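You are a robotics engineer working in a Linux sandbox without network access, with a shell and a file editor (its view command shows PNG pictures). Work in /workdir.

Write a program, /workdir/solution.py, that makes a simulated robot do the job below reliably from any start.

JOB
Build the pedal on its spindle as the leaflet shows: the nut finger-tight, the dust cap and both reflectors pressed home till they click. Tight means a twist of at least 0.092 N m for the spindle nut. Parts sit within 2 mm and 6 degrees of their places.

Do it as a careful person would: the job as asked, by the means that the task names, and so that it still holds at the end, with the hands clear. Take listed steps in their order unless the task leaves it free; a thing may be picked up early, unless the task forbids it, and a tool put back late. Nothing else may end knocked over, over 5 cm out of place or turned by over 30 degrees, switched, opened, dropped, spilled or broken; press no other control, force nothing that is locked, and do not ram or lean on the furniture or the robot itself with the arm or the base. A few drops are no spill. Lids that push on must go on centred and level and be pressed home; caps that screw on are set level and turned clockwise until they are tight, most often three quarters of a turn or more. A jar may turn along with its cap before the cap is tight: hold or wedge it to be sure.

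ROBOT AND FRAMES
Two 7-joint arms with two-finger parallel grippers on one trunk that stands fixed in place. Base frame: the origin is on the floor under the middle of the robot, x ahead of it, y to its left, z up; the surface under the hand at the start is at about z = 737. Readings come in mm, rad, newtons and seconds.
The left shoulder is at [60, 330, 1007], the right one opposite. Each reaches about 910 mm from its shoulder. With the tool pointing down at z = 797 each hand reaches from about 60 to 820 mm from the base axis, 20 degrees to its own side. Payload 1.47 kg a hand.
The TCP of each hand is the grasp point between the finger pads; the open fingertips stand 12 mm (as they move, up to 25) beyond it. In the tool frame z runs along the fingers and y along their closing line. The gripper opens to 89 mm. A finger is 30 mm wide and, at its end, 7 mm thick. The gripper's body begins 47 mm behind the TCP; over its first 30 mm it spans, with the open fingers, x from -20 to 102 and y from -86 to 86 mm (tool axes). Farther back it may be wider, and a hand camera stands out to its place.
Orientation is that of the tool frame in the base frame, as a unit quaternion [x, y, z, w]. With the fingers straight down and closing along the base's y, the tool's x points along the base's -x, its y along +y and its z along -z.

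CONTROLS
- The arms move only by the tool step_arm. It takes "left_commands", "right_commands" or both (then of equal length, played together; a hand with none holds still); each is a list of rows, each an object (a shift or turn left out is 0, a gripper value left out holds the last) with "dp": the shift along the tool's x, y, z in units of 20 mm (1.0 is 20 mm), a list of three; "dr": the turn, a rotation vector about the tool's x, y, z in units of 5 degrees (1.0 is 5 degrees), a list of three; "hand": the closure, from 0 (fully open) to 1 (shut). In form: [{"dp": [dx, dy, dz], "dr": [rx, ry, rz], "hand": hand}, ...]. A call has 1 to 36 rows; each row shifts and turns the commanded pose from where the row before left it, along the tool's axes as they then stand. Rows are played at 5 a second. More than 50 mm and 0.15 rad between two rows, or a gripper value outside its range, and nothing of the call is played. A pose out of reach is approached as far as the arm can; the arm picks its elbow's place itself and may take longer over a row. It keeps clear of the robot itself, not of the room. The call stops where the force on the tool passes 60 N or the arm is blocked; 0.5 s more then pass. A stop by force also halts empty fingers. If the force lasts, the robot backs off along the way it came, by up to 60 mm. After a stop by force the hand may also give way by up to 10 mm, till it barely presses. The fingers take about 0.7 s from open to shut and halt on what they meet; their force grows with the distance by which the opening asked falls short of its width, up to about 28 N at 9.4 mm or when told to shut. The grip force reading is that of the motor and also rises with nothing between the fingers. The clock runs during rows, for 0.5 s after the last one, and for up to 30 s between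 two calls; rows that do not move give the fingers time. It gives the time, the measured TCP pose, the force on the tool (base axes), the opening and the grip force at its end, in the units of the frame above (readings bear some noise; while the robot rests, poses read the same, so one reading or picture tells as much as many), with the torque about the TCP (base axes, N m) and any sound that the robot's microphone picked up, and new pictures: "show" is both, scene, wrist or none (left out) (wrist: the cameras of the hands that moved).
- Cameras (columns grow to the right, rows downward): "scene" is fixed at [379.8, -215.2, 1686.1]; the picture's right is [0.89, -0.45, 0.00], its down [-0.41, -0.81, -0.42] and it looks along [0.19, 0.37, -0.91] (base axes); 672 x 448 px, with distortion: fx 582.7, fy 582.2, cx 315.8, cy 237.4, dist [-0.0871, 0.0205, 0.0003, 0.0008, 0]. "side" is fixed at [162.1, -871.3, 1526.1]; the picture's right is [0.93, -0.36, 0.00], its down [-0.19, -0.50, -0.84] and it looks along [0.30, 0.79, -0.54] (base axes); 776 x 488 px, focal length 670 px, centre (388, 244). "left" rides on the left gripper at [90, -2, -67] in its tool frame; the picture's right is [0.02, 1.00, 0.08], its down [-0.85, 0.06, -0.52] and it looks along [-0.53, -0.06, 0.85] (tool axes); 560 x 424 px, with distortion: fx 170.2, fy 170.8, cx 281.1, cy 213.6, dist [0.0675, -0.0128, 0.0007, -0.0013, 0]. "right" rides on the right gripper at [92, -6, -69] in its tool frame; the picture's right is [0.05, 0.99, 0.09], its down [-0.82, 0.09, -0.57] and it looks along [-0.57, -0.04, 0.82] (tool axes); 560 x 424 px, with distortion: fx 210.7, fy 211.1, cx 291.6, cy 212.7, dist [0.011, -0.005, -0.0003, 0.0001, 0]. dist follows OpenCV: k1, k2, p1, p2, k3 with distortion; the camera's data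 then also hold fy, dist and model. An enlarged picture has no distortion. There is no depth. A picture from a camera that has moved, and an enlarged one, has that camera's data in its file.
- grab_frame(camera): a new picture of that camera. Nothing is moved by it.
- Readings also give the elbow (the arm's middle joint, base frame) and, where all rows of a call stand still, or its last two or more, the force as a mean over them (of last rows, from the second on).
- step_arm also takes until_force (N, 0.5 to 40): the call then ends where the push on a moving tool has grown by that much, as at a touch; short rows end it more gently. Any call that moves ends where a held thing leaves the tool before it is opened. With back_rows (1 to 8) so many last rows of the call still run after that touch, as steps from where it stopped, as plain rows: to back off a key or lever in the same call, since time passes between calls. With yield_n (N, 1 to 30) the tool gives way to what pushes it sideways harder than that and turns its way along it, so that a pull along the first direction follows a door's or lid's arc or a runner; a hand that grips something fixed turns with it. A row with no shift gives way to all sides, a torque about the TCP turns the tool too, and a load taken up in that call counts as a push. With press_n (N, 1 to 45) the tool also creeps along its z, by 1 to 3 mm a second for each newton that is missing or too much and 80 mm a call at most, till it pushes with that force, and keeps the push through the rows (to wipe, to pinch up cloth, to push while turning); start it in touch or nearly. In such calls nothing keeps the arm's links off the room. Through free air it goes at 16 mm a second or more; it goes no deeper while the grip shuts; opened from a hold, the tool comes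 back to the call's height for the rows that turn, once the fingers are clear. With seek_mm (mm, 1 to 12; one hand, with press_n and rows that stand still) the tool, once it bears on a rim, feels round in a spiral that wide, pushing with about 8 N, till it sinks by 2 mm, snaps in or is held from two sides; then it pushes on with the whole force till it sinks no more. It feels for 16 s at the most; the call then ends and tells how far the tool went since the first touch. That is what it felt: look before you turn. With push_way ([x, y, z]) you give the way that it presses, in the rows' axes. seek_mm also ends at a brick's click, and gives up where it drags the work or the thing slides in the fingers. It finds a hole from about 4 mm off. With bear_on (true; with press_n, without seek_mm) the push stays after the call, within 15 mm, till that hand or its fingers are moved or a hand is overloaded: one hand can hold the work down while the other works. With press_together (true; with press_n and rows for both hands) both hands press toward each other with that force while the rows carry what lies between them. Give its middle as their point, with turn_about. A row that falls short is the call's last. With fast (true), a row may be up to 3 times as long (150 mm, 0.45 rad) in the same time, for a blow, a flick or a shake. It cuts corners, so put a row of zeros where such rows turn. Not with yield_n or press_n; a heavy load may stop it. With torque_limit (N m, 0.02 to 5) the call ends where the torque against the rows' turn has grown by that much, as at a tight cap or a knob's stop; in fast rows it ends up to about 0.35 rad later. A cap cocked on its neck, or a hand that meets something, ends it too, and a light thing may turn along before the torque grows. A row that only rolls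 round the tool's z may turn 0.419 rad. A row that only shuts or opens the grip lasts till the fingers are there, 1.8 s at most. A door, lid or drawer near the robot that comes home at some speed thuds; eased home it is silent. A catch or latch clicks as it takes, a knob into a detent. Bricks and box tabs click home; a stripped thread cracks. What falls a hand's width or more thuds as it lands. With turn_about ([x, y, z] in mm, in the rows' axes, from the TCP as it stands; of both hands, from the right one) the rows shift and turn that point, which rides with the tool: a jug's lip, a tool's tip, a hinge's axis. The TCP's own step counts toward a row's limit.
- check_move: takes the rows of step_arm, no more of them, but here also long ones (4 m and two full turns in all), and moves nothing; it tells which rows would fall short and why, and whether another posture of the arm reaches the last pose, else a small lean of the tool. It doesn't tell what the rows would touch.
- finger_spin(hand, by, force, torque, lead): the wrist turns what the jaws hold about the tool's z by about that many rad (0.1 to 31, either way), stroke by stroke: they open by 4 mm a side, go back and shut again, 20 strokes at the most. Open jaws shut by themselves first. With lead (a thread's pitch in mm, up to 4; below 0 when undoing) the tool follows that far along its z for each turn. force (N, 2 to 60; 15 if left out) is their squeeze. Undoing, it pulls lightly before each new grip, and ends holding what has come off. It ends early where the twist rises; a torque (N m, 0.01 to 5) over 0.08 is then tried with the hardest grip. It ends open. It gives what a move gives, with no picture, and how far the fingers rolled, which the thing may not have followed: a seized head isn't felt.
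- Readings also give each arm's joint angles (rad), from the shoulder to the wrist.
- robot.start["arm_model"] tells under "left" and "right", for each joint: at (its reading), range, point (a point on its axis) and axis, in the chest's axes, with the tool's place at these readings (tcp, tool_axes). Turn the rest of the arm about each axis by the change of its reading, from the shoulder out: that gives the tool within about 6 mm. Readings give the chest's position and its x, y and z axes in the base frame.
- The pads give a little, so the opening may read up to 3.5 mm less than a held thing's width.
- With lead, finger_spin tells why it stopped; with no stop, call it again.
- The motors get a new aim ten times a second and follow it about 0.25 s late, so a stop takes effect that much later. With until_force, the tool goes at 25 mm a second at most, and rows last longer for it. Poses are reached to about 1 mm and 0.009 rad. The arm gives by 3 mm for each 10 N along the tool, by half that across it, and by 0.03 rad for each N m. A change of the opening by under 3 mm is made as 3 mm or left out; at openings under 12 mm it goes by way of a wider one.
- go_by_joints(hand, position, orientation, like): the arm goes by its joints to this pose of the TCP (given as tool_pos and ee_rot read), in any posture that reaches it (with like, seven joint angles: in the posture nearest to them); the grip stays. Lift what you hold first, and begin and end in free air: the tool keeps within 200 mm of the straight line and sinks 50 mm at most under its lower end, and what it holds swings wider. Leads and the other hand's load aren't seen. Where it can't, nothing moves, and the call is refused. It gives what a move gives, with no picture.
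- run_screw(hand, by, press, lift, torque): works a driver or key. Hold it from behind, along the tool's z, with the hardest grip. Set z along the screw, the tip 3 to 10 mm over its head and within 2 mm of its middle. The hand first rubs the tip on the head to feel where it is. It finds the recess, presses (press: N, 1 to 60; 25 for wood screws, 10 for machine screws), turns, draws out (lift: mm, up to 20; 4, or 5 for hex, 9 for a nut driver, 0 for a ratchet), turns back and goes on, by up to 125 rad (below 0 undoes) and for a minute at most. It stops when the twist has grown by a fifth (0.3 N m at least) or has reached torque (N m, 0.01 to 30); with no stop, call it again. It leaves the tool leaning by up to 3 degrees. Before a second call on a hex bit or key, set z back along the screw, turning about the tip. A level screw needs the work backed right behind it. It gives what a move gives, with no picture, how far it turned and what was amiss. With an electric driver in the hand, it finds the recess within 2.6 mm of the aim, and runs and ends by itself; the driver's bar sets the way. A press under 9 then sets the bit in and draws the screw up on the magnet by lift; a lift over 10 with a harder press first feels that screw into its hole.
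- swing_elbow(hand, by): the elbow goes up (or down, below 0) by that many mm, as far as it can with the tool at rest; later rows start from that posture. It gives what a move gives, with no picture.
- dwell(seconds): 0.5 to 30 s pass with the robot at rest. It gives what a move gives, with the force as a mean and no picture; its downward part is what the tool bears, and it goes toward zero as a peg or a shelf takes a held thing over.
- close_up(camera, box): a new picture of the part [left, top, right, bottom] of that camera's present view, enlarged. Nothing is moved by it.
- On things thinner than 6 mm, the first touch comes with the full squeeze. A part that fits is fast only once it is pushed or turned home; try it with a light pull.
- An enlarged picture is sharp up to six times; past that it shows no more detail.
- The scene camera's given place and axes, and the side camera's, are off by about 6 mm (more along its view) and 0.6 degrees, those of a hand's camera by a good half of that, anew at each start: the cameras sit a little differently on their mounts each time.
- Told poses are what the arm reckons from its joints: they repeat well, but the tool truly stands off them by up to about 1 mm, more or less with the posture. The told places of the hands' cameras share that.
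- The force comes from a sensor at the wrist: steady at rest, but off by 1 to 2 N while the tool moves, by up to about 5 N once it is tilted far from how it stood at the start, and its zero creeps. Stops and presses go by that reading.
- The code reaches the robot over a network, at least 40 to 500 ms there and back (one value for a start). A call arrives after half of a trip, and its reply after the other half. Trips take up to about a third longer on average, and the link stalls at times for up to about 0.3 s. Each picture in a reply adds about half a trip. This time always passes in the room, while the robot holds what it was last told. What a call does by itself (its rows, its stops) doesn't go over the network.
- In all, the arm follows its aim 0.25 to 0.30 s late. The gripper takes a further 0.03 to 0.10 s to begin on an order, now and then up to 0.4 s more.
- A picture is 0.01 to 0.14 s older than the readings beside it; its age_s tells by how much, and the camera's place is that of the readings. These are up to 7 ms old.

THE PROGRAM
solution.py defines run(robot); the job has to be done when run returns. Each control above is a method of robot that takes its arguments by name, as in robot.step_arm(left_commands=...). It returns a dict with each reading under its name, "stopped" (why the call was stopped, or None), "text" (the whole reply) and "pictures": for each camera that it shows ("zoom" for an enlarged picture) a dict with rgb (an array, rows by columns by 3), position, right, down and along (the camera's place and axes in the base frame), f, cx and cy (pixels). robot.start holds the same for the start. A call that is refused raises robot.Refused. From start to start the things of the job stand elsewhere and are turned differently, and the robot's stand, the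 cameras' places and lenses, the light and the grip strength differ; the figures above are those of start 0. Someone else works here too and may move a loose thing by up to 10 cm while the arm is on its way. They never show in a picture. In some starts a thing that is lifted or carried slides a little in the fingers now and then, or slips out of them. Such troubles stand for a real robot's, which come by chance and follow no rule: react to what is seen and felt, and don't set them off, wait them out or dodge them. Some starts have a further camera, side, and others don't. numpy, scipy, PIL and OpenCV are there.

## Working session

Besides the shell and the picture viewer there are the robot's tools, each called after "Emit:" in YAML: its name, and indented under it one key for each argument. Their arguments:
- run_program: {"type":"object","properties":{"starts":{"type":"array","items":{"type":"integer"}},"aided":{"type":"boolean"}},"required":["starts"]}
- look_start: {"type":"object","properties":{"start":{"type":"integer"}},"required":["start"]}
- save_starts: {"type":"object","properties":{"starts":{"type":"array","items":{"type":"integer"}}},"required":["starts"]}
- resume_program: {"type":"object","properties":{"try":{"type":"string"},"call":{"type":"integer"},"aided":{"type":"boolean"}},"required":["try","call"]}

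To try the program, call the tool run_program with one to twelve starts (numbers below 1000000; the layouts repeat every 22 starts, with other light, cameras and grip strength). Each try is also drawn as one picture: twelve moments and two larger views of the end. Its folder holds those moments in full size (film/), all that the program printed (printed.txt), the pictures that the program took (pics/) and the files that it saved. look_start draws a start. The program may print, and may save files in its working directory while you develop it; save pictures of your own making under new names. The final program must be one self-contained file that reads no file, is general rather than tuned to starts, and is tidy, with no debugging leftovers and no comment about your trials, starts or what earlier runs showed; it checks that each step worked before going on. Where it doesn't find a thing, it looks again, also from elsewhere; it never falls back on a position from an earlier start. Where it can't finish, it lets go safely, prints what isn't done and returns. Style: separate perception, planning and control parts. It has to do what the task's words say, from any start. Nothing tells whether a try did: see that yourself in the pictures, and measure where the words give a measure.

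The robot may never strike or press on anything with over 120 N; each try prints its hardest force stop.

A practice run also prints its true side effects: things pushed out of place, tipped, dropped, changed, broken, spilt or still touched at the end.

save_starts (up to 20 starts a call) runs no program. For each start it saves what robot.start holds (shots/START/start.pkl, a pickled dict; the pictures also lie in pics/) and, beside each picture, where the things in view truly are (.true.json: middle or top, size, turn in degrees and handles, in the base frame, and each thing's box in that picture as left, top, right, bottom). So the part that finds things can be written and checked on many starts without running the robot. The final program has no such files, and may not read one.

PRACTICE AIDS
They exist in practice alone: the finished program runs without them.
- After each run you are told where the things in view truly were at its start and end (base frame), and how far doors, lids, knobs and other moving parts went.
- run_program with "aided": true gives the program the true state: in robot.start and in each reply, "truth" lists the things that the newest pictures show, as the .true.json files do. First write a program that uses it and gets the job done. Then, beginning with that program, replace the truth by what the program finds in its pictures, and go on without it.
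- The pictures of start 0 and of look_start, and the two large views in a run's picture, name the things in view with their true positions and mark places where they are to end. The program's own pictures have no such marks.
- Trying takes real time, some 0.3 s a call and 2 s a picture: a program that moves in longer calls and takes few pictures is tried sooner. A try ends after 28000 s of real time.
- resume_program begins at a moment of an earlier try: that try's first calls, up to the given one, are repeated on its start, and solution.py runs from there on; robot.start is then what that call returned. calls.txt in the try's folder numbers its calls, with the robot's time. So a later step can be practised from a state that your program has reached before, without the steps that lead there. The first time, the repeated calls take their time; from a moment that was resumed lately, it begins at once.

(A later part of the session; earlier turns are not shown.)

```bash
cd /workdir && cat src/35_perception.py
```

```text
def crossing(views, points):
    """Where the lines of sight from the views through these points meet."""
    ways = [unit(point - view.eye) for view, point in zip(views, points)]
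    across = [np.eye(3) - np.outer(way, way) for way in ways]
    return np.linalg.solve(sum(across), sum(a @ view.eye for a, view in zip(across, views)))


def measure(views, shape, guesses, radius, spread, blockers=()):
    """Finds the shape in each of two views and fits it to both: (the poorer agreement, pose)."""
    found = [match(view, shape, guesses, radius, spread, blockers, level=False) for view in views]
    middle = crossing(views, [apply(pose, shape.middle) for _, pose in found])
    best = best_of(found)[1]
    poses = [refine(views, shape, pose, spread, 1.5, blockers)
             for pose in (shift(*middle - apply(best, shape.middle)) @ best, best)]
    return best_of((min(agreement(view, shape, pose, blockers) for view in views), pose) for pose in poses)


# ---------------------------------------------------------------------------------------------
# Perception: cameras, and finding things on the table
# ---------------------------------------------------------------------------------------------

SEEN = 0.3  # the agreement from which a shape counts as seen where it is expected
FOUND = 0.45  # the same for a search of the whole table
PLAIN = 0.7  # from here on no other pose needs trying
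LOOSE = [4, 4, 4, 4, 4, 4]  # the spread of a fit to a loose part
PAINTS = {"blue": (-1, 0, 1), "orange": (1, 0, -1), "red": (1, -1.6, 0.6), "green": (-1, 1.6, -0.6),
          "black": (-0.3, -0.4, -0.3)}  # weights of the logarithms of red, green and blue


def picture_pose(picture):
    pose = shift(*picture["position"])
    pose[:3, :3] = Rotation.from_matrix(np.transpose([picture[k] for k in ("right", "down", "along")])).as_matrix()
    return pose


class Camera:
    """A hand's camera. Its mount is its pose in the tool frame."""

    def __init__(self, robot, side, tool):
        self.robot, self.side = robot, side
        self.lens = robot.grab_frame(camera=side)["pictures"][side]
        self.told = self.mount = inverse(tool) @ picture_pose(self.lens)
        self.calibrated = False

    def shoot(self, points):
        """An enlarged picture of these points of the tool frame, and the tool's pose according to it."""
        lens, local = self.lens, apply(inverse(self.mount), points)
        flat = np.clip(local[:, :2] / np.maximum(local[:, 2:], 1.0), -1.7, 1.7)
        square = np.minimum(dot(flat, flat), 3.0)[:, None]
        k1, k2 = lens.get("dist", (0, 0))[:2]
        pixels = flat * (1 + k1 * square + k2 * square ** 2) * lens["f"] + [lens["cx"], lens["cy"]]
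        size = np.array(lens["rgb"].shape[1::-1])
        low, high = np.clip([pixels.min(0), pixels.max(0)], 0, size)
        extent = size * max(1 / 6, *(high - low) / size)
        corner = np.clip((low + high - extent) / 2, 0, size - extent)
        frame = [int(round(value)) for value in (*corner, *corner + extent)]
        picture = self.robot.close_up(camera=self.side, box=frame)["pictures"]["zoom"]
        return picture, picture_pose(picture) @ inverse(self.told)

    def sight_fingers(self, width, which):
        """Sightings of some of the two fingers, for calibrating."""
        poses = [fingers(np.eye(4), width)[k][1] for k in which]
        picture, _ = self.shoot(np.vstack([around(apply(pose, finger_shape().points), 9) for pose in poses]))
        return [(View(picture, self.told), pose) for pose in poses]

    def calibrate(self, sightings):
        score, error = camera_error(sightings)
        if score > SEEN:
            self.mount, self.calibrated = error @ self.told, True


def around(points, margin):
    """Points that enclose these with a margin."""
    return (np.reshape(points, (-1, 1, 3)) + margin * np.vstack([np.eye(3), -np.eye(3)])).reshape(-1, 3)


def paint_map(view, paint):
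    return np.log(view.rgb + 8) @ np.float32(PAINTS[paint])


def painted(view, part, pose, blockers=()):
    """Whether the red or green band that tells the three rings apart is as it should be for this part."""
    if part.paint not in ("red", "green", "black"):
        return True
    points = apply(pose, part.shape.cloud)
    points = points[unblocked(view, points, blockers)]
    if len(points) < 8:
        return False
    redness = paint_map(view, "red")
    green, red = np.percentile(sample(redness, view.project(points)[None]), [8, 92]) - np.median(redness)
    return part.paint == ("black" if max(red, -green) < 0.3 else "red" if red > -green else "green")


class Overhead:
    """A view redrawn as a map of a level plane, with the parts hidden by known things marked."""

    def __init__(self, view, low, high, height, cell):
        xs, ys = np.meshgrid(*[np.arange(a, b, cell) for a, b in zip(low, high)])
        self.view, self.cell, self.points = view, cell, np.dstack([xs, ys, np.full(xs.shape, height)])
        self.pixels = view.project(self.points)
        blur = max(0.3, 0.4 * cell / np.median(view.grain(self.points)))
        self.tones = np.log(sample(cv2.GaussianBlur(view.rgb, (0, 0), blur), self.pixels) + 8)

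    def blurred(self, image, size):
        return cv2.GaussianBlur(image, (0, 0), size / self.cell)

    def open_to_view(self, things):
        hidden = np.zeros(self.view.size[::-1], np.uint8)
        for shape, pose in [*things, *self.view.blockers]:
            pixels = np.clip(self.view.project(around(apply(pose, shape.points), 2.5)), -1e4, 1e4)
            cv2.fillConvexPoly(hidden, cv2.convexHull(pixels.astype(np.int32)), 255)
        return (sample(hidden, self.pixels) == 0) & self.view.shows(self.points)

    def contrast(self):
        """The tones against those of the ground round about."""
        ground = cv2.medianBlur(np.uint8(70 * (self.tones - 2)), 2 * int(45 / self.cell) + 1)
        return self.tones - (np.float32(ground) / 70 + 2)

    def peaks(self, scores, count, apart):
        """The highest (score, point), keeping a distance from each other."""
        scores, found = scores.copy(), []
        while len(found) < count and scores.max() > 0:
            row, col = np.unravel_index(scores.argmax(), scores.shape)
            found.append((float(scores[row, col]), self.points[row, col]))
            cv2.circle(scores, (int(col), int(row)), int(apart / self.cell), 0, -1)
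        return found

    def spots(self, part, things):
        """Places that look like the part in colour and size."""
        likeness = self.contrast @ np.float32(PAINTS[part.paint])
        size = 2.5 if part.paint == "orange" else min(part.shape.radius / 2.2, 10)
        scores = self.blurred(likeness * self.open_to_view(things), size)
        window = np.ones((2 * int(2.5 * size / self.cell) + 1,) * 2, np.uint8)
        scores = np.minimum(scores, cv2.morphologyEx(scores, cv2.MORPH_TOPHAT, window))
        return self.peaks(scores, 6, max(12, 0.6 * part.shape.radius))

    def busy_spots(self, part, things):
        """Places with edges in all directions, as on bare steel, which has no colour of its own."""
        fine = self.blurred(self.tones, 0.7)
        slope = cv2.Scharr(fine, -1, 1, 0) + 1j * cv2.Scharr(fine, -1, 0, 1)
        field = (slope ** 2).sum(-1) * self.open_to_view(things)
        total, real, imaginary = [self.blurred(np.float32(values), 0.5 * part.shape.radius)
                                  for values in (abs(field), field.real, field.imag)]
        return self.peaks(np.sqrt(np.maximum(total - np.hypot(real, imaginary), 0)), 6, 14)


def block_spots(overhead):
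    """Places where something blue-grey is ringed by wood."""
    blueness = overhead.blurred(overhead.tones @ np.float32(PAINTS["blue"]), 6)

    def ring(radius):
        return np.array([ndimage.shift(blueness, radius / overhead.cell * spin[:2, 0], order=0, mode="nearest")
                         for spin in spins(22.5)])
    scores = np.percentile(ring(32), 25, axis=0) - np.percentile(ring(80), 75, axis=0)
    return [point for _, point in overhead.peaks(np.float32(scores * overhead.open_to_view([])), 3, 60)]


def sight_block(view, point):
    """The view and a pose, of any size, in which the block shows near this point; None if it does not."""
    guesses = [shift(*point) @ spin @ grown(size) for spin in spins(5, 90) for size in (0.88, 0.92, 0.96, 1.0, 1.05)]
    score, pose = match(view, block_shape(), guesses, 35, [5, 5, 10, 0.3, 0.3, 5])
    return (view, pose) if score > FOUND else None


def size_block(sightings):
    """The block's pose and scale from two sightings."""
    (views, poses), shape = zip(*sightings), block_shape()
    middles = [apply(pose, 27 * UP) for pose in poses]
    ratio = length(crossing(views, middles) - views[0].eye) / length(middles[0] - views[0].eye)
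    pose = refine(views, shape, about(views[0].eye, grown(ratio)) @ poses[0], [4, 4, 4, 0.6, 0.6, 2, 0.03], 2.5)
    return upright(pose, np.zeros(3)), float(length(pose[:3, 0]))


def track_block(view, scene):
    """Brings the board's place up to date from one view, as long as the block shows in it."""
    guesses = [scene.block @ turn(z=angle) for angle in range(-40, 41, 5)]
    score, pose = match(view, scene.block_shape, guesses, 110, [5, 5, 0.01, 0.01, 0.01, 5])
    if score > SEEN:
        settle_block(scene, upright(pose, np.zeros(3)))


def settle_block(scene, pose):
    offset = place(pose) - place(scene.block)
    scene.move(shift(*offset), everything=length(offset) < 8)
    scene.move(pose @ inverse(scene.block), everything=False)


def board_side(view, block, scale):
    """The square block's pose, turned so that the board and its fittings lie as in the view."""
    shapes = [board_shape(), *fitting_shapes()[3:]]
    return best_of((sum(Trace(view, shape, block @ spin @ grown(scale)).best_shift(1, 4)[0] for shape in shapes),
                    block @ spin) for spin in spins(90))[1]


def find_leaflet(view, scene):
    """The pose of the sheet, from the step to white at its foot behind the board; None if there is none."""
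    brightness = cv2.GaussianBlur(-paint_map(view, "black"), (0, 0), 1)
    depths, sides = np.arange(150, 380, 2.0), np.arange(-400, 401, 10.0)
    grid = np.dstack([*np.meshgrid(depths, sides), np.zeros((len(sides), len(depths)))])
    found = []
    for angle in np.arange(-30, 31):
        frame = placed(scene.block, [*scene.block[:2, 3], scene.table]) @ turn(z=angle)
        points = apply(frame, grid)
        seen = view.shows(points) & ~scene.over_board(points - 10 * frame[:3, 0])
        step = ndimage.correlate1d(sample(brightness, view.project(points)), np.repeat([-1, 0, 1], [5, 1, 5]) / 5, 1)
        scores = ndimage.uniform_filter1d(np.where(seen, np.tanh(2 * step), 0.15), 41, 0, mode="constant")
        row, col = np.unravel_index(scores.argmax(), scores.shape)
        found.append((scores[row, col], frame @ shift(*grid[row, col])))
    score, pose = best_of(found)
    return pose if score > 0.25 else None


def resting_guesses(view, scene, part, point, rotations):
    """The part lying in each of these ways, so that its middle shows where this point does."""
    poses, pixel = [], view.project(point)
    for rotation in rotations:
        middle = point
        for _ in range(2):
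            pose = part.resting(rotation, scene.ground(middle))
            middle = view.cast(pixel, apply(pose, part.shape.middle))
        poses.append(part.resting(rotation, scene.ground(middle)))
    return poses


def leads(overheads, scene, part):
    """The places where the part is most likely to lie, by colour, by texture and by outline."""
    things = scene.things(*scene.fittings[:len(PEGS)] if part.round else ())[1:]
    cues = [Overhead.spots] * (part.paint in PAINTS) + [Overhead.busy_spots] * (part.paint in ("steel", "red", "green"))
    ranked = []
    for cue in cues:
        found = sorted(((strength, overhead.view, point) for overhead in overheads
                        for strength, point in cue(overhead, part, things)), key=lambda entry: -entry[0])
        for strength, view, point in found[:10 if len(part.rests) < 30 else 4]:
            grain = view.grain(point)
            shrink = max(1, round(part.shape.radius / 32 / grain))
            outline = max(Trace(view, part.shape, guess).best_shift(shrink, 0.6 * part.shape.radius / grain)[0]
                          for guess in resting_guesses(view, scene, part, point, part.rests))
            ranked.append((outline * np.sqrt(strength / found[0][0]), point))
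    points = []
    for _, point in sorted(ranked, key=lambda entry: -entry[0]):
        if all(length(point - other) > 10 for other in points):
            points.append(point)
    return points[:4]


def recognise(view, scene, part, point):
    """How well the part shows near this point, lying on any face or propped up: (agreement, pose)."""
    blockers, shape = scene.standing(part), part.shape

    def best(rotations):
        guesses = resting_guesses(view, scene, part, point, rotations)
        _, pose = match(view, shape, guesses, 6 + 0.6 * shape.radius, LOOSE, blockers)
        return best_of(match(view, shape, swivelled(part, pose @ flip, 5), 4, LOOSE, blockers) for flip in part.flips)

    score, pose = best(part.rests)
    if part.round and score < PLAIN:
        propped = best([spin @ turn(x=lean) for spin in spins(30) for lean in (20, 40, 60, 80)])
        score, pose = best_of([(score, pose), propped]) if propped[0] > PLAIN - 0.1 else (score, pose)
    return score * painted(view, part, pose, blockers), part.squared(pose, 12)


def swivelled(part, pose, angle):
    """The pose, and the same turned to each side by this angle."""
    return [about(apply(pose, part.shape.middle), turn(z=k * angle)) @ pose for k in (0, -1, 1)]


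# ---------------------------------------------------------------------------------------------
# Perception: measuring from close by
# ---------------------------------------------------------------------------------------------

def measure_loose(views, scene, part):
    """Brings a loose part's pose up to date. Returns whether it is still where it was seen."""
    blockers, middle = scene.standing(part), part.middle
    score, pose = best_of(measure(views, part.shape, swivelled(part, part.pose @ flip, 10), 14, LOOSE, blockers)
                          for flip in part.flips)
    if score < SEEN or not any(painted(view, part, pose, blockers) for view in views):
        return False
    pose = part.squared(pose, 8)
    offset = apply(pose, part.shape.middle) - middle
    if length(offset) < 8:
        scene.move(shift(*offset[:2]), everything=True)
    rise = apply(pose, part.shape.points)[:, 2].min() - scene.ground(middle + offset)[2]
    if abs(rise) < 5:
        scene.move(shift(z=rise), everything=True)
    part.pose = pose
    return True


def measure_fixture(views, scene):
    """Brings the poses of the block and of the body on it up to date. Returns whether they were seen."""
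    shape, body, tip = scene.block_shape, scene.body, UP * SPINDLE_TIP * scene.scale
    score, pose = measure(views, shape, [scene.block], 14, [4, 4, 4, 0.6, 0.6, 2], scene.standing(shape))
    if score < SEEN:
        return False
    settle_block(scene, upright(pose, tip))
    if body.mounted:
        for angles in ((0,), range(0, 180, 8)):
            guesses = [body.pose @ turn(z=angle) for angle in angles]
            score, pose = measure(views, body.shape, guesses, 8, [2, 2, 4, 1, 1, 5], scene.standing(body))
            if score > FOUND:
                break
        if score < SEEN:
            return False
        motion = upright(pose, UP * 0.9 * body.shape.high[2]) @ inverse(body.pose)
        for part in scene.parts:
            if part.mounted and (part is body or part.seat.on_body):
                part.pose = motion @ part.pose
    return True


def measure_mounted(views, scene, part):
    """Brings up to date the pose of a part that was let go on its seat. Returns whether it is still there."""
    home, blockers = scene.home(part), scene.standing(part)
    heights = np.arange(0, max(apply(inverse(home), place(part.pose))[2], 0) + 4, 4)
    turns = spins(15, 60) if part is scene.nut else [np.eye(4)]
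    guesses = [home @ shift(z=height) @ spin for height in heights for spin in turns]
    score, pose = measure(views, part.shape, guesses, 3, [0.5, 0.5, 3, 3, 3, 6], blockers)
    if score < SEEN or length(apply(inverse(home), place(pose))[:2]) > 4:
        return False
    part.pose = pose
    return any(painted(view, part, pose, blockers) for view in views)


def is_home(scene, part):
    error = inverse(scene.home(part)) @ part.pose
    return abs(apply(error, part.shape.middle)[2] - part.shape.middle[2]) < 1.1 and abs(wrapped(tilt(error), 180)) < 4


def body_skew(scene):
    """How far the mounted body's wings are turned from the board's long side."""
    return wrapped(heading(scene.body.pose[:3, 0]) - heading(scene.block[:3, 1]), 180)


def measure_held(view, tool, part, expected, slack):
    """The held part's pose in the tool frame, or None. Slack is how far it may have slid up or down."""
    pivot = UP * (fingertip(10) - 6)
    sideways = turn(z=heading(tool[:3, 1]) - 90)
    for angles, radius in (((0,), 2), (range(-48, 49, 8), 12)):
        guesses = [tool @ about(pivot, turn(y=angle)) @ expected for angle in angles]
        score, pose = match(view, part.shape, guesses, radius, [0.7, 0.5, slack, 0.5, 2, 0.5], axes=sideways)
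        if score > FOUND:
            break
    return inverse(tool) @ pose if score > SEEN else None
```

```bash
cd /workdir && cat src/40_planning.py
```

```text
# ---------------------------------------------------------------------------------------------
# Planning: reach, clearance and routes
# ---------------------------------------------------------------------------------------------

DOWN = turn(y=180)
EYE = np.array([90.0, 0.0, -67.0])  # about where a hand's camera sits in the tool frame
STANDOFF = 30.0  # how far the open hand backs off along its fingers
# Room kept (sideways, underneath) round the fingers, the hand, and the middle line of the arm.
TIGHT = (1.4, 0.6), (8, 5), (62, 58)
ROOMY = (6, 0.6), (20, 18), (85, 80)
TRAVEL = (14, 14), (20, 18), (85, 80)


def carried(tools, points):
    """These points of the tool frame for each of many tool poses."""
    tools = np.float32(tools)
    return np.float32(points) @ tools[:, :3, :3].transpose(0, 2, 1) + tools[:, None, :3, 3]


def posture(shoulder, tools):
    """Where the forearm ends for these tool poses, and how far the last joint is off its middle."""
    x, y, z, tcp = np.moveaxis(tools[..., :3, :], -1, 0)
    behind = tcp - 247 * z
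    inward = unit((shoulder - behind) * [1, 1, 0])
    inward = inward - (z - UP) * (dot(z, inward) / np.maximum(1 - z[..., 2], 1e-6))[..., None]
    return behind + 76 * inward, np.degrees(np.arctan2(-dot(inward, y), -dot(inward, x)))


def effort(shoulder, tools, rise):
    """How awkward these tool poses are, if the hand is also to rise from them; infinite where out of reach."""
    wrist, twist = posture(shoulder, tools)
    stretch = np.maximum(length(wrist - shoulder), length(wrist + rise * UP - shoulder))
    under, roll, drop = np.degrees(np.arcsin(np.clip(-np.moveaxis(tools[..., 2, :3], -1, 0), -1, 1)))
    cost = (((90 - drop) / 35) ** 2 + (np.maximum(under, 0) / 25) ** 2 + (roll / 6) ** 2 + (twist / 100) ** 2
            + (np.maximum(stretch - 610, 0) / 25) ** 2 + (np.maximum(400 - stretch, 0) / 60) ** 2)
    possible = (stretch < 644) & (drop > 24) & (abs(twist) < 150) & (abs(roll) < 14)
    return np.where(possible & (abs(wrist[..., 1]) < abs(shoulder[1]) + 60), cost, np.inf)  # a wall may be close


class Room:
    """The scene as maps of heights. A hand that is above them all can also rise straight up."""

    def __init__(self, scene, *without):
        self.table = scene.table
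        self.points = np.vstack([apply(pose, shape.cloud) for shape, pose in scene.things(*without)])
        self.corner, self.reliefs = self.points[:, :2].min(0) - 120, {}

    def heights(self, points, margin):
        """The height of the tallest thing within the margin of each point."""
        cell = max(1.0, margin / 6)
        if margin not in self.reliefs:
            cells = ((self.points[:, :2] - self.corner) / cell).astype(int)
            relief = np.full(cells.max(0) + int(120 / cell), self.table, np.float32)
            np.maximum.at(relief, tuple(cells.T), np.float32(self.points[:, 2]))
            ticks = np.arange(-6, 7) * cell
            self.reliefs[margin] = cv2.dilate(relief, np.uint8(np.hypot(ticks, ticks[:, None]) < margin + 0.1))
        relief = self.reliefs[margin]
        cells = ((points[..., :2] - np.float32(self.corner)) / np.float32(cell)).astype(np.int32)
        return relief[cells[..., 0].clip(0, len(relief) - 1), cells[..., 1].clip(0, relief.shape[1] - 1)]

    def lift(self, shoulder, tools, opening, margins, load=()):
        """How far each tool pose must rise for the arm, the hand and the points of its load to be clear."""
        jaws, hand = hand_points(round(opening))
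        wrist = posture(shoulder, tools)[0]
        forearm = wrist[:, None] + unit(shoulder - wrist)[:, None] * np.arange(0, 201, 40)[:, None]
        arm = np.hstack([carried(tools, np.outer([-150, -180, -215, -247], UP)), forearm])
        groups = carried(tools, np.vstack([jaws, *load])), carried(tools, hand), arm
        return np.max([(self.heights(points, side) - points[..., 2]).max(1) + under
                       for points, (side, under) in zip(groups, margins)], axis=0)

    def crowding(self, shoulder, tools, opening):
        """The cost of working this close to other things; infinite where the hand would touch them."""
        costs, free = np.full(len(tools), np.inf), np.arange(len(tools))
        for back in (0, STANDOFF):
            free = free[self.lift(shoulder, tools[free] @ shift(z=-back), opening, TIGHT) <= 0]
        sight = carried(tools[free], np.linspace(UP * 20, EYE, 20)[4:])
        costs[free] = (0.12 * self.lift(shoulder, tools[free], opening, ROOMY).clip(0, 20)
                       + (self.heights(sight, 6) > sight[..., 2] + 15).mean(1))
        return costs


def sweep(shoulder, start, end, twist=0.0, step=30.0):
    """Poses on the straight line from start to end, turning the way round that the last joint allows.

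    Twist is about how far that joint is off its middle at the start.
    """
    ends = []
    for pose, hint in ((start, twist), (end, 0.0)):
        lean = turn_onto(-UP, pose[:3, 2])
        natural = heading(apply(pose, -247 * UP) - shoulder) + hint
        facing = natural + wrapped(heading(pose[:3, 0] @ lean[:3, :3]) - natural)
        ends.append(np.array([*place(pose), *rotation_vector(lean), facing]))
    change = ends[1] - ends[0]
    count = int(max(length(change[:3]), 3.8 * (length(change[3:6]) + abs(change[6]))) / step) + 1
    return [nudge(values) @ turn(z=values[6] + 180) @ DOWN for values in np.linspace(*ends, count + 1)]


def route(room, shoulder, start, end, opening, load, twist):
    """The corners of a way to the end: straight if that is clear, else up, across and down."""
    tools = np.array(sweep(shoulder, start, end, twist, 8))
    lift = room.lift(shoulder, tools, opening, TRAVEL, load)
    if length((place(end) - place(start))[:2]) > 110:  # far enough to meet something that has been moved
        lowest = carried(tools, np.vstack([*hand_points(round(opening)), *load]))[..., 2].min(1)
        lift = np.maximum(lift, room.table + 110 - lowest)
    if lift.max() <= 0:
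        return [end]
    height = (tools[:, 2, 3] + lift).max() + 2
    return [shift(z=max(height - pose[2, 3], 3)) @ pose for pose in (start, end) if pose[2, 3] < height] + [end]


def viewpoints(room, shoulder, tool, opening, load):
    """Two poses above this one and side by side, from which its camera sees what the fingers are to meet."""
    sideways = unit(tool[:3, 1] * [1, 1, 0])
    options = []
    for back, middle, half in itertools.product((30, 0, 60), (0, -30, 30, -60, 60), (40, 28)):
        offsets = back * np.cross(sideways, UP) + np.outer(middle + np.linspace(-half, half, 9), sideways)
        tools = np.array([shift(*offset) @ tool for offset in offsets])
        rise = max(30, room.lift(shoulder, tools, opening, TRAVEL, load).max() + 1)
        pair = shift(z=rise) @ tools[[0, -1]]
        stretch = length(posture(shoulder, pair)[0] - shoulder).max()
        options.append((half - rise - abs(back - 30) - 1.5 * abs(middle) - 20 * max(stretch - 640, 0), pair))
    return best_of(options)[1]


def overview(x, y, table):
    """The pose from which a hand's camera looks down on the table round this place."""
    return shift(x, y, table + 420) @ turn(z=180) @ DOWN @ turn(y=25) @ shift(*-EYE)


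def parking(shoulder):
    side = np.sign(shoulder[1])
    return shift(*shoulder + [420, -20 * side, 80]) @ turn(z=180) @ DOWN @ turn(y=10)


# ---------------------------------------------------------------------------------------------
# Planning: grips, pushes and detours
# ---------------------------------------------------------------------------------------------

LEANS = sorted({sign * lean for sign in (-1, 1) for lean in (0, 5, 10, *np.arange(15, 60, 7.5), *range(60, 151, 15))})


@dataclass(eq=False)
class Grip:
    frame: np.ndarray  # the tool's pose in the part's frame
    width: float
    opening: float
    cost: float


@dataclass(eq=False)
class Plan:
    cost: float
    side: str
    grip: Grip
    end: np.ndarray  # the tool's pose where it lets go, or where it touches
    height: float = None  # of the part above its home there; None if it is only put down for a new grip


def finger_frame(height, spin, lean, across, back, width):
    """The tool's pose that puts the point at this height on a part's axis so far across and back on the fingers."""
    return shift(z=height) @ turn(z=spin) @ DOWN @ turn(y=lean) @ shift(-across, 0, back - fingertip(width))


@functools.cache
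def grips_on(part):
    """All the ways in which the open hand fits round the part, each with a cost for a poor hold."""
    grips = []
    for hold in part.holds:
        opening, middle = max(hold.width + 2 * hold.gap, 13), np.mean(hold.heights)
        line = np.linspace(*hold.heights, 15) - middle
        for spin, lean, across, back in itertools.product(hold.headings, LEANS, (0, -7, 7, -13, 13),
                                                          (1.2, 2.7, 4.5, 7.5, 12)):
            x, z = across + line * np.sin(np.radians(lean)), back + line * np.cos(np.radians(lean))
            beyond = np.column_stack([abs(x) - 12.06, 3.84 - z])
            inset = 2.5 - length(np.maximum(beyond, 0)) - np.minimum(beyond.max(1), 0)  # from the pad's rim
            if (inset > 0).mean() < 0.35:
                continue
            frame = finger_frame(middle, spin, lean, across, back, hold.width)
            local = apply(inverse(frame), part.shape.points[::5])
            if not (part.shape.contains(apply(frame, hand_points(round(opening + 1))[0])).any()
                    or any(((local > b.low - 4) & (local < b.high + 4)).all(1).any() for b in hand_shapes(round(opening)))):
                grips.append(Grip(frame, hold.width, opening, hold.cost + 3 * np.exp(-inset.clip(0) / 4).mean()))
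    return grips


def pushes_on(part):
    """The ways of setting the fingers' ends or corners just above the part's top."""
    grips = []
    for lean in np.radians([lean for lean in LEANS if abs(lean) < 55]):
        frame = finger_frame(part.shape.high[2] + 3, 0, np.degrees(lean), -12 * np.sign(lean) - 4 * np.sin(lean),
                             4 - 4 * np.cos(lean), part.seat.opening)
        grips.append(Grip(frame, 0, part.seat.opening + 5, 0.5 * bool(lean)))
    return grips


def aim(scene, part, held, tool, height):
    """The tool's pose, close to this one, that holds the part upright at this height above its home."""
    home = scene.home(part) @ shift(z=height)
    held = max((held @ s for s in part.symmetries), key=lambda h: np.trace((inverse(home) @ tool @ h)[:3, :3]))
    if not part.keyed:
        home = placed(turn_onto((tool @ held)[:3, 2], UP) @ tool @ held, place(home))
    return home @ inverse(held)


class Planner:
    def __init__(self, scene, shoulders):
        self.scene, self.shoulders, self.failures = scene, shoulders, []

    def avoid(self, side, tool):
        """Makes later plans prefer other poses to this one."""
        self.failures.append((side, tool))

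    def rate(self, room, side, grips, poses, rise):
        """For each grip: its lowest cost on a part in any of these poses, and which pose that is."""
        if not grips:
            return np.zeros(0), np.zeros(0, int)
        shoulder, openings = self.shoulders[side], np.array([grip.opening for grip in grips])
        tools = np.array(poses) @ np.array([grip.frame for grip in grips])[:, None]
        costs = effort(shoulder, tools, rise)
        for failed in (tool for hand, tool in self.failures if hand == side):
            alike = dot(tools[..., :3, :3], failed[:3, :3]).sum(-1) > 2.8
            costs += 2.0 * (alike & (length(tools[..., :3, 3] - place(failed)) < 40))
        for opening in set(openings):
            chosen = np.isfinite(costs) & (openings == opening)[:, None]
            costs[chosen] += np.concatenate([room.crowding(shoulder, batch, opening)
                                             for batch in np.array_split(tools[chosen], chosen.sum() // 500 + 1)])
        return costs.min(1), costs.argmin(1)

    def pickings(self, room, side, part, grips, pose):
        """The grips by which this hand can take the part from a pose, with the cost of that added."""
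        costs, which = self.rate(room, side, grips, [pose @ s for s in part.symmetries], 110)
        return [replace(grip, frame=part.symmetries[k] @ grip.frame, cost=grip.cost + cost)
                for grip, cost, k in zip(grips, costs, which) if np.isfinite(cost)]

    def mountings(self, room, side, part, grips):
        """The plans that take the part, held by one of these grips, onto its seat."""
        plans = []
        for rank, height in enumerate(part.seat.release):
            poses = [self.scene.home(part) @ shift(z=height) @ s for s in (part.symmetries if part.keyed else spins(15))]
            costs, which = self.rate(room, side, grips, poses, part.seat.mouth - height + 20)
            plans += [Plan(grip.cost + cost + 5 * rank, side, grip, poses[k] @ grip.frame, height)
                      for grip, cost, k in zip(grips, costs, which) if np.isfinite(cost)]
        return plans

    def free_spots(self, room, part):
        """A few places on the bare table, well apart from everything and from each other."""
        spots = np.array([(x, y, room.table) for x in range(420, 701, 20) for y in range(-340, 341, 20)])
        spots = spots[room.heights(spots, min(part.shape.radius + 45, 100)) < room.table + 1]
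        chosen = []
        for spot in sorted(spots, key=lambda spot: length(spot[:2] - [500, 0])):
            if all(length(spot - other) > 150 for other in chosen):
                chosen.append(spot)
        return chosen[:4]

    def detours(self, room, part, starts):
        """The plans that put the part down where a new grip gets further with it."""
        endings = {side: [replace(plan.grip, cost=plan.cost) for plan in self.mountings(room, side, part, grips_on(part))]
                   for side in self.shoulders}
        rests = [rest @ flip for rest in part.rests[::3] for flip in part.flips if tilt(rest @ flip) < 100]
        plans = []
        for spot, rest in itertools.product(self.free_spots(room, part), rests):
            pose = part.resting(rest, spot)
            onward = min([grip.cost for side in endings
                          for grip in self.pickings(room, side, part, endings[side], pose)] + [30])
            for side, grips in starts.items():
                poses = [pose @ s for s in part.symmetries]
                costs, which = self.rate(room, side, grips, poses, 110)
                plans += [Plan(grip.cost + cost + onward + 4, side, grip, poses[k] @ grip.frame)
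                          for grip, cost, k in zip(grips, costs, which) if np.isfinite(cost)]
        return plans

    def transfer(self, part, side, held=None):
        """The best way to get the part to its seat or nearer to it, or None. Side is the hand now in use."""
        room = Room(self.scene, part)
        starts = {side: [held]} if held else {
            hand: self.pickings(room, hand, part, grips_on(part), part.pose) for hand in self.shoulders}
        plans = [plan for hand, grips in starts.items() for plan in self.mountings(room, hand, part, grips)]
        if all(plan.cost > 14 for plan in plans):
            plans += self.detours(room, part, starts)
        return cheapest(plans, side)

    def touch(self, part, side, grips, poses):
        """The best way to bring a hand to a mounted part by one of these grips, or None."""
        room, plans = Room(self.scene, part), []
        for hand in self.shoulders:
            costs, which = self.rate(room, hand, grips, poses, part.seat.mouth + 10)
            plans += [Plan(grip.cost + cost, hand, grip, poses[k] @ grip.frame)
                      for grip, cost, k in zip(grips, costs, which) if np.isfinite(cost)]
        return cheapest(plans, side)

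    def push(self, part, side):
        """How to press a mounted part home. If it is cocked, one finger had best land on its high side."""
        turns = [turn(z=a + b) for a in (0, 180) for b in (0, -20, 20, -40, 40)] if part.keyed else spins(15)
        home = self.scene.home(part)
        grips = [replace(grip, frame=s @ grip.frame, cost=grip.cost + 25 * abs(dot((home @ s)[:3, 0], part.pose[:3, 2])))
                 for grip in pushes_on(part) for s in turns]
        return self.touch(part, side, grips, [home])

    def tighten(self, nut, side):
        width = nut.holds[0].width
        grip = Grip(finger_frame(2.5, 0, 0, 0, 0, width), width, width + 9, 0)
        pose = placed(upright(nut.pose, np.zeros(3)), place(self.scene.home(nut)))
        return self.touch(nut, side, [grip], [pose @ s for s in nut.symmetries])

    def swivel(self, body, side, angle):
        """How to take the mounted body by its collar, so as to turn it by this angle."""
        width = body.holds[0].width
        grip = Grip(finger_frame(body.holds[0].heights[0], 0, 0, 0, 5, width), width, width + 10, 0)
        plan = self.touch(body, side, [grip], [body.pose @ turn(z=angle / 2) @ s for s in body.symmetries])
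        return plan and replace(plan, end=about(place(body.pose), turn(z=-angle / 2)) @ plan.end)


def cheapest(plans, side):
    return min(plans, key=lambda plan: plan.cost + 0.5 * (plan.side != side), default=None)
```

```bash
cd /workdir && cat src/50_control.py
```

```text
# ---------------------------------------------------------------------------------------------
# Control
# ---------------------------------------------------------------------------------------------

class Setback(Exception):
    """A step went wrong in a way that another attempt may mend."""


def rows_through(start, poses):
    """The rows of step_arm that lead through these poses."""
    steps = [inverse(a) @ b for a, b in zip([start, *poses], poses)]
    return [{"dp": (place(step) / 20).tolist(), "dr": (rotation_vector(step) / 5).tolist()} for step in steps]


def straight(start, end, step):
    """Poses that lead straight to the end, at most step mm and a few degrees apart."""
    offset, rotation = place(end) - place(start), rotation_vector(inverse(start) @ end)
    count = int(max(length(offset) / step, length(rotation) / min(step, 8))) + 1
    return [shift(*offset * t) @ start @ turn(*rotation * t) for t in np.arange(1, count + 1) / count]


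class Arm:
    """One arm with its gripper. Its pose is the one that the tool was last told to take."""

    def __init__(self, robot, side):
        self.robot, self.side, self.reply = robot, side, robot.start
        model = robot.start["arm_model"][side]
        self.shoulder = np.add(robot.start["chest position"], model["point"][0])
        self.sense = -np.sign(np.dot(model["axis"][6], model["tool_axes"][2]))
        self.pose, self.clicked = self.measured, False

    def read(self, name):
        return np.array(self.reply[f"{self.side}_{name}"], float)

    @property
    def measured(self):
        return shift(*self.read("tool_pos")) @ turn(*Rotation.from_quat(self.read("ee_rot")).as_rotvec(degrees=True))

    @property
    def force(self):
        return self.read("wrist_force")

    @property
    def width(self):
        return float(self.read("gripper_width"))

    @property
    def twist(self):
        return self.sense * np.degrees(self.read("joint angles")[6])

    def note(self, reply):
        self.reply = reply
        self.clicked |= bool(re.search(r"heard:.*(click|snap)", reply["text"]))

    def play(self, poses, **options):
        """Goes through the poses, one in each row. Returns whether nothing stopped it."""
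        for first in range(0, len(poses), 36):
            batch = poses[first:first + 36]
            self.note(self.robot.step_arm(**{f"{self.side}_commands": rows_through(self.pose, batch)}, **options))
            if self.reply["stopped"] or "out of reach" in self.reply["text"]:
                self.pose = self.measured
                return False
            self.pose = batch[-1]
        return True

    def can_play(self, poses):
        poses = poses[::-(len(poses) // 36 + 1)][::-1]
        return "fall short" not in self.robot.check_move(**{f"{self.side}_commands": rows_through(self.pose, poses)})["text"]

    def move(self, pose, step=8.0, **options):
        return self.play(straight(self.pose, pose, step), **options)

    def raise_elbow(self):
        """Swings the elbow back over the line from shoulder to wrist, if it has strayed to one side."""
        wrist = posture(self.shoulder, self.pose)[0]
        if abs(dot(self.read("elbow") - self.shoulder, unit(np.cross(UP, wrist - self.shoulder)))) > 55:
            self.note(self.robot.swing_elbow(hand=self.side, by=150))
            self.pose = self.measured

    def reached(self, pose):
        """Whether the freely moving tool is at this pose. If not, later moves start from where it is."""
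        error = inverse(pose) @ self.measured
        if length(place(error)) < 1.2 and length(rotation_vector(error)) < 0.8:
            return True
        self.pose = self.measured
        return False

    def approach(self, pose):
        """Moves slowly to the pose, and backs off if it touches something on the way."""
        start = self.pose
        if not self.move(pose, 4, until_force=5):
            self.move(start)
            raise Setback("the hand met something on its way in")

    def grip(self, width):
        self.note(self.robot.step_arm(**{f"{self.side}_commands": [{"hand": float(np.clip(1 - width / 89, 0, 1))}, {}, {}]}))

    def press(self, depth, force, step, to_click=False):
        """Goes down in steps, by this depth or till it pushes this hard, and eases off. Returns how far it sank.

        The arm is springy and pushes sideways too, so each step gives way to the sideways load.
        """
        start, zero, load, sunk = self.pose, self.force, np.zeros(3), 0.0
        self.clicked = False
        while load[2] < force and sunk < depth - 0.5 and not (to_click and self.clicked):
            down = min(step, max(depth - sunk + load[2], 1.8), max(force - load[2], 1.8))
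            going = self.move(shift(*np.clip(0.25 * load[:2], -2, 2), -down) @ self.pose)
            load, sunk = self.force - zero, start[2, 3] - self.measured[2, 3]
            if not going or self.measured[2, 3] - self.pose[2, 3] > 60:
                break
        self.move(placed(start, place(self.measured)))
        return sunk

    def press_hardest(self):
        """Pushes along the fingers with all the force that the arm allows, and eases off."""
        start = self.pose
        self.play([start] * 20, press_n=45, yield_n=2)
        self.pose = placed(start, place(self.measured))

    def work_free(self, pivot, zero):
        """Lifts what is held off its place, rocking it about the pivot under a light pull if it sticks."""
        start, rise, angle = self.pose, 4.5, 0.0
        for _ in range(30):
            if not self.move(shift(z=rise) @ about(pivot, turn(*start[:3, 0] * angle)) @ start):
                return False
            pull, risen = zero[2] - self.force[2], apply(self.measured @ inverse(start), pivot)[2] - pivot[2]
            if risen > 8:
                return True
            rise += np.clip((4.3 - pull) / 1.2, -2, 4)
            angle = np.copysign(min(abs(angle) + 2.5, 11), -angle) if pull > 2.2 else 0.0
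        return False

    def spin(self, angle, torque, lead):
        """Screws on what is between the fingers. Returns whether the twist rose to this torque."""
        self.note(self.robot.finger_spin(hand=self.side, by=angle, force=15, torque=torque, lead=lead))
        self.pose = self.measured
        return "rose to the torque" in self.reply["text"]
```

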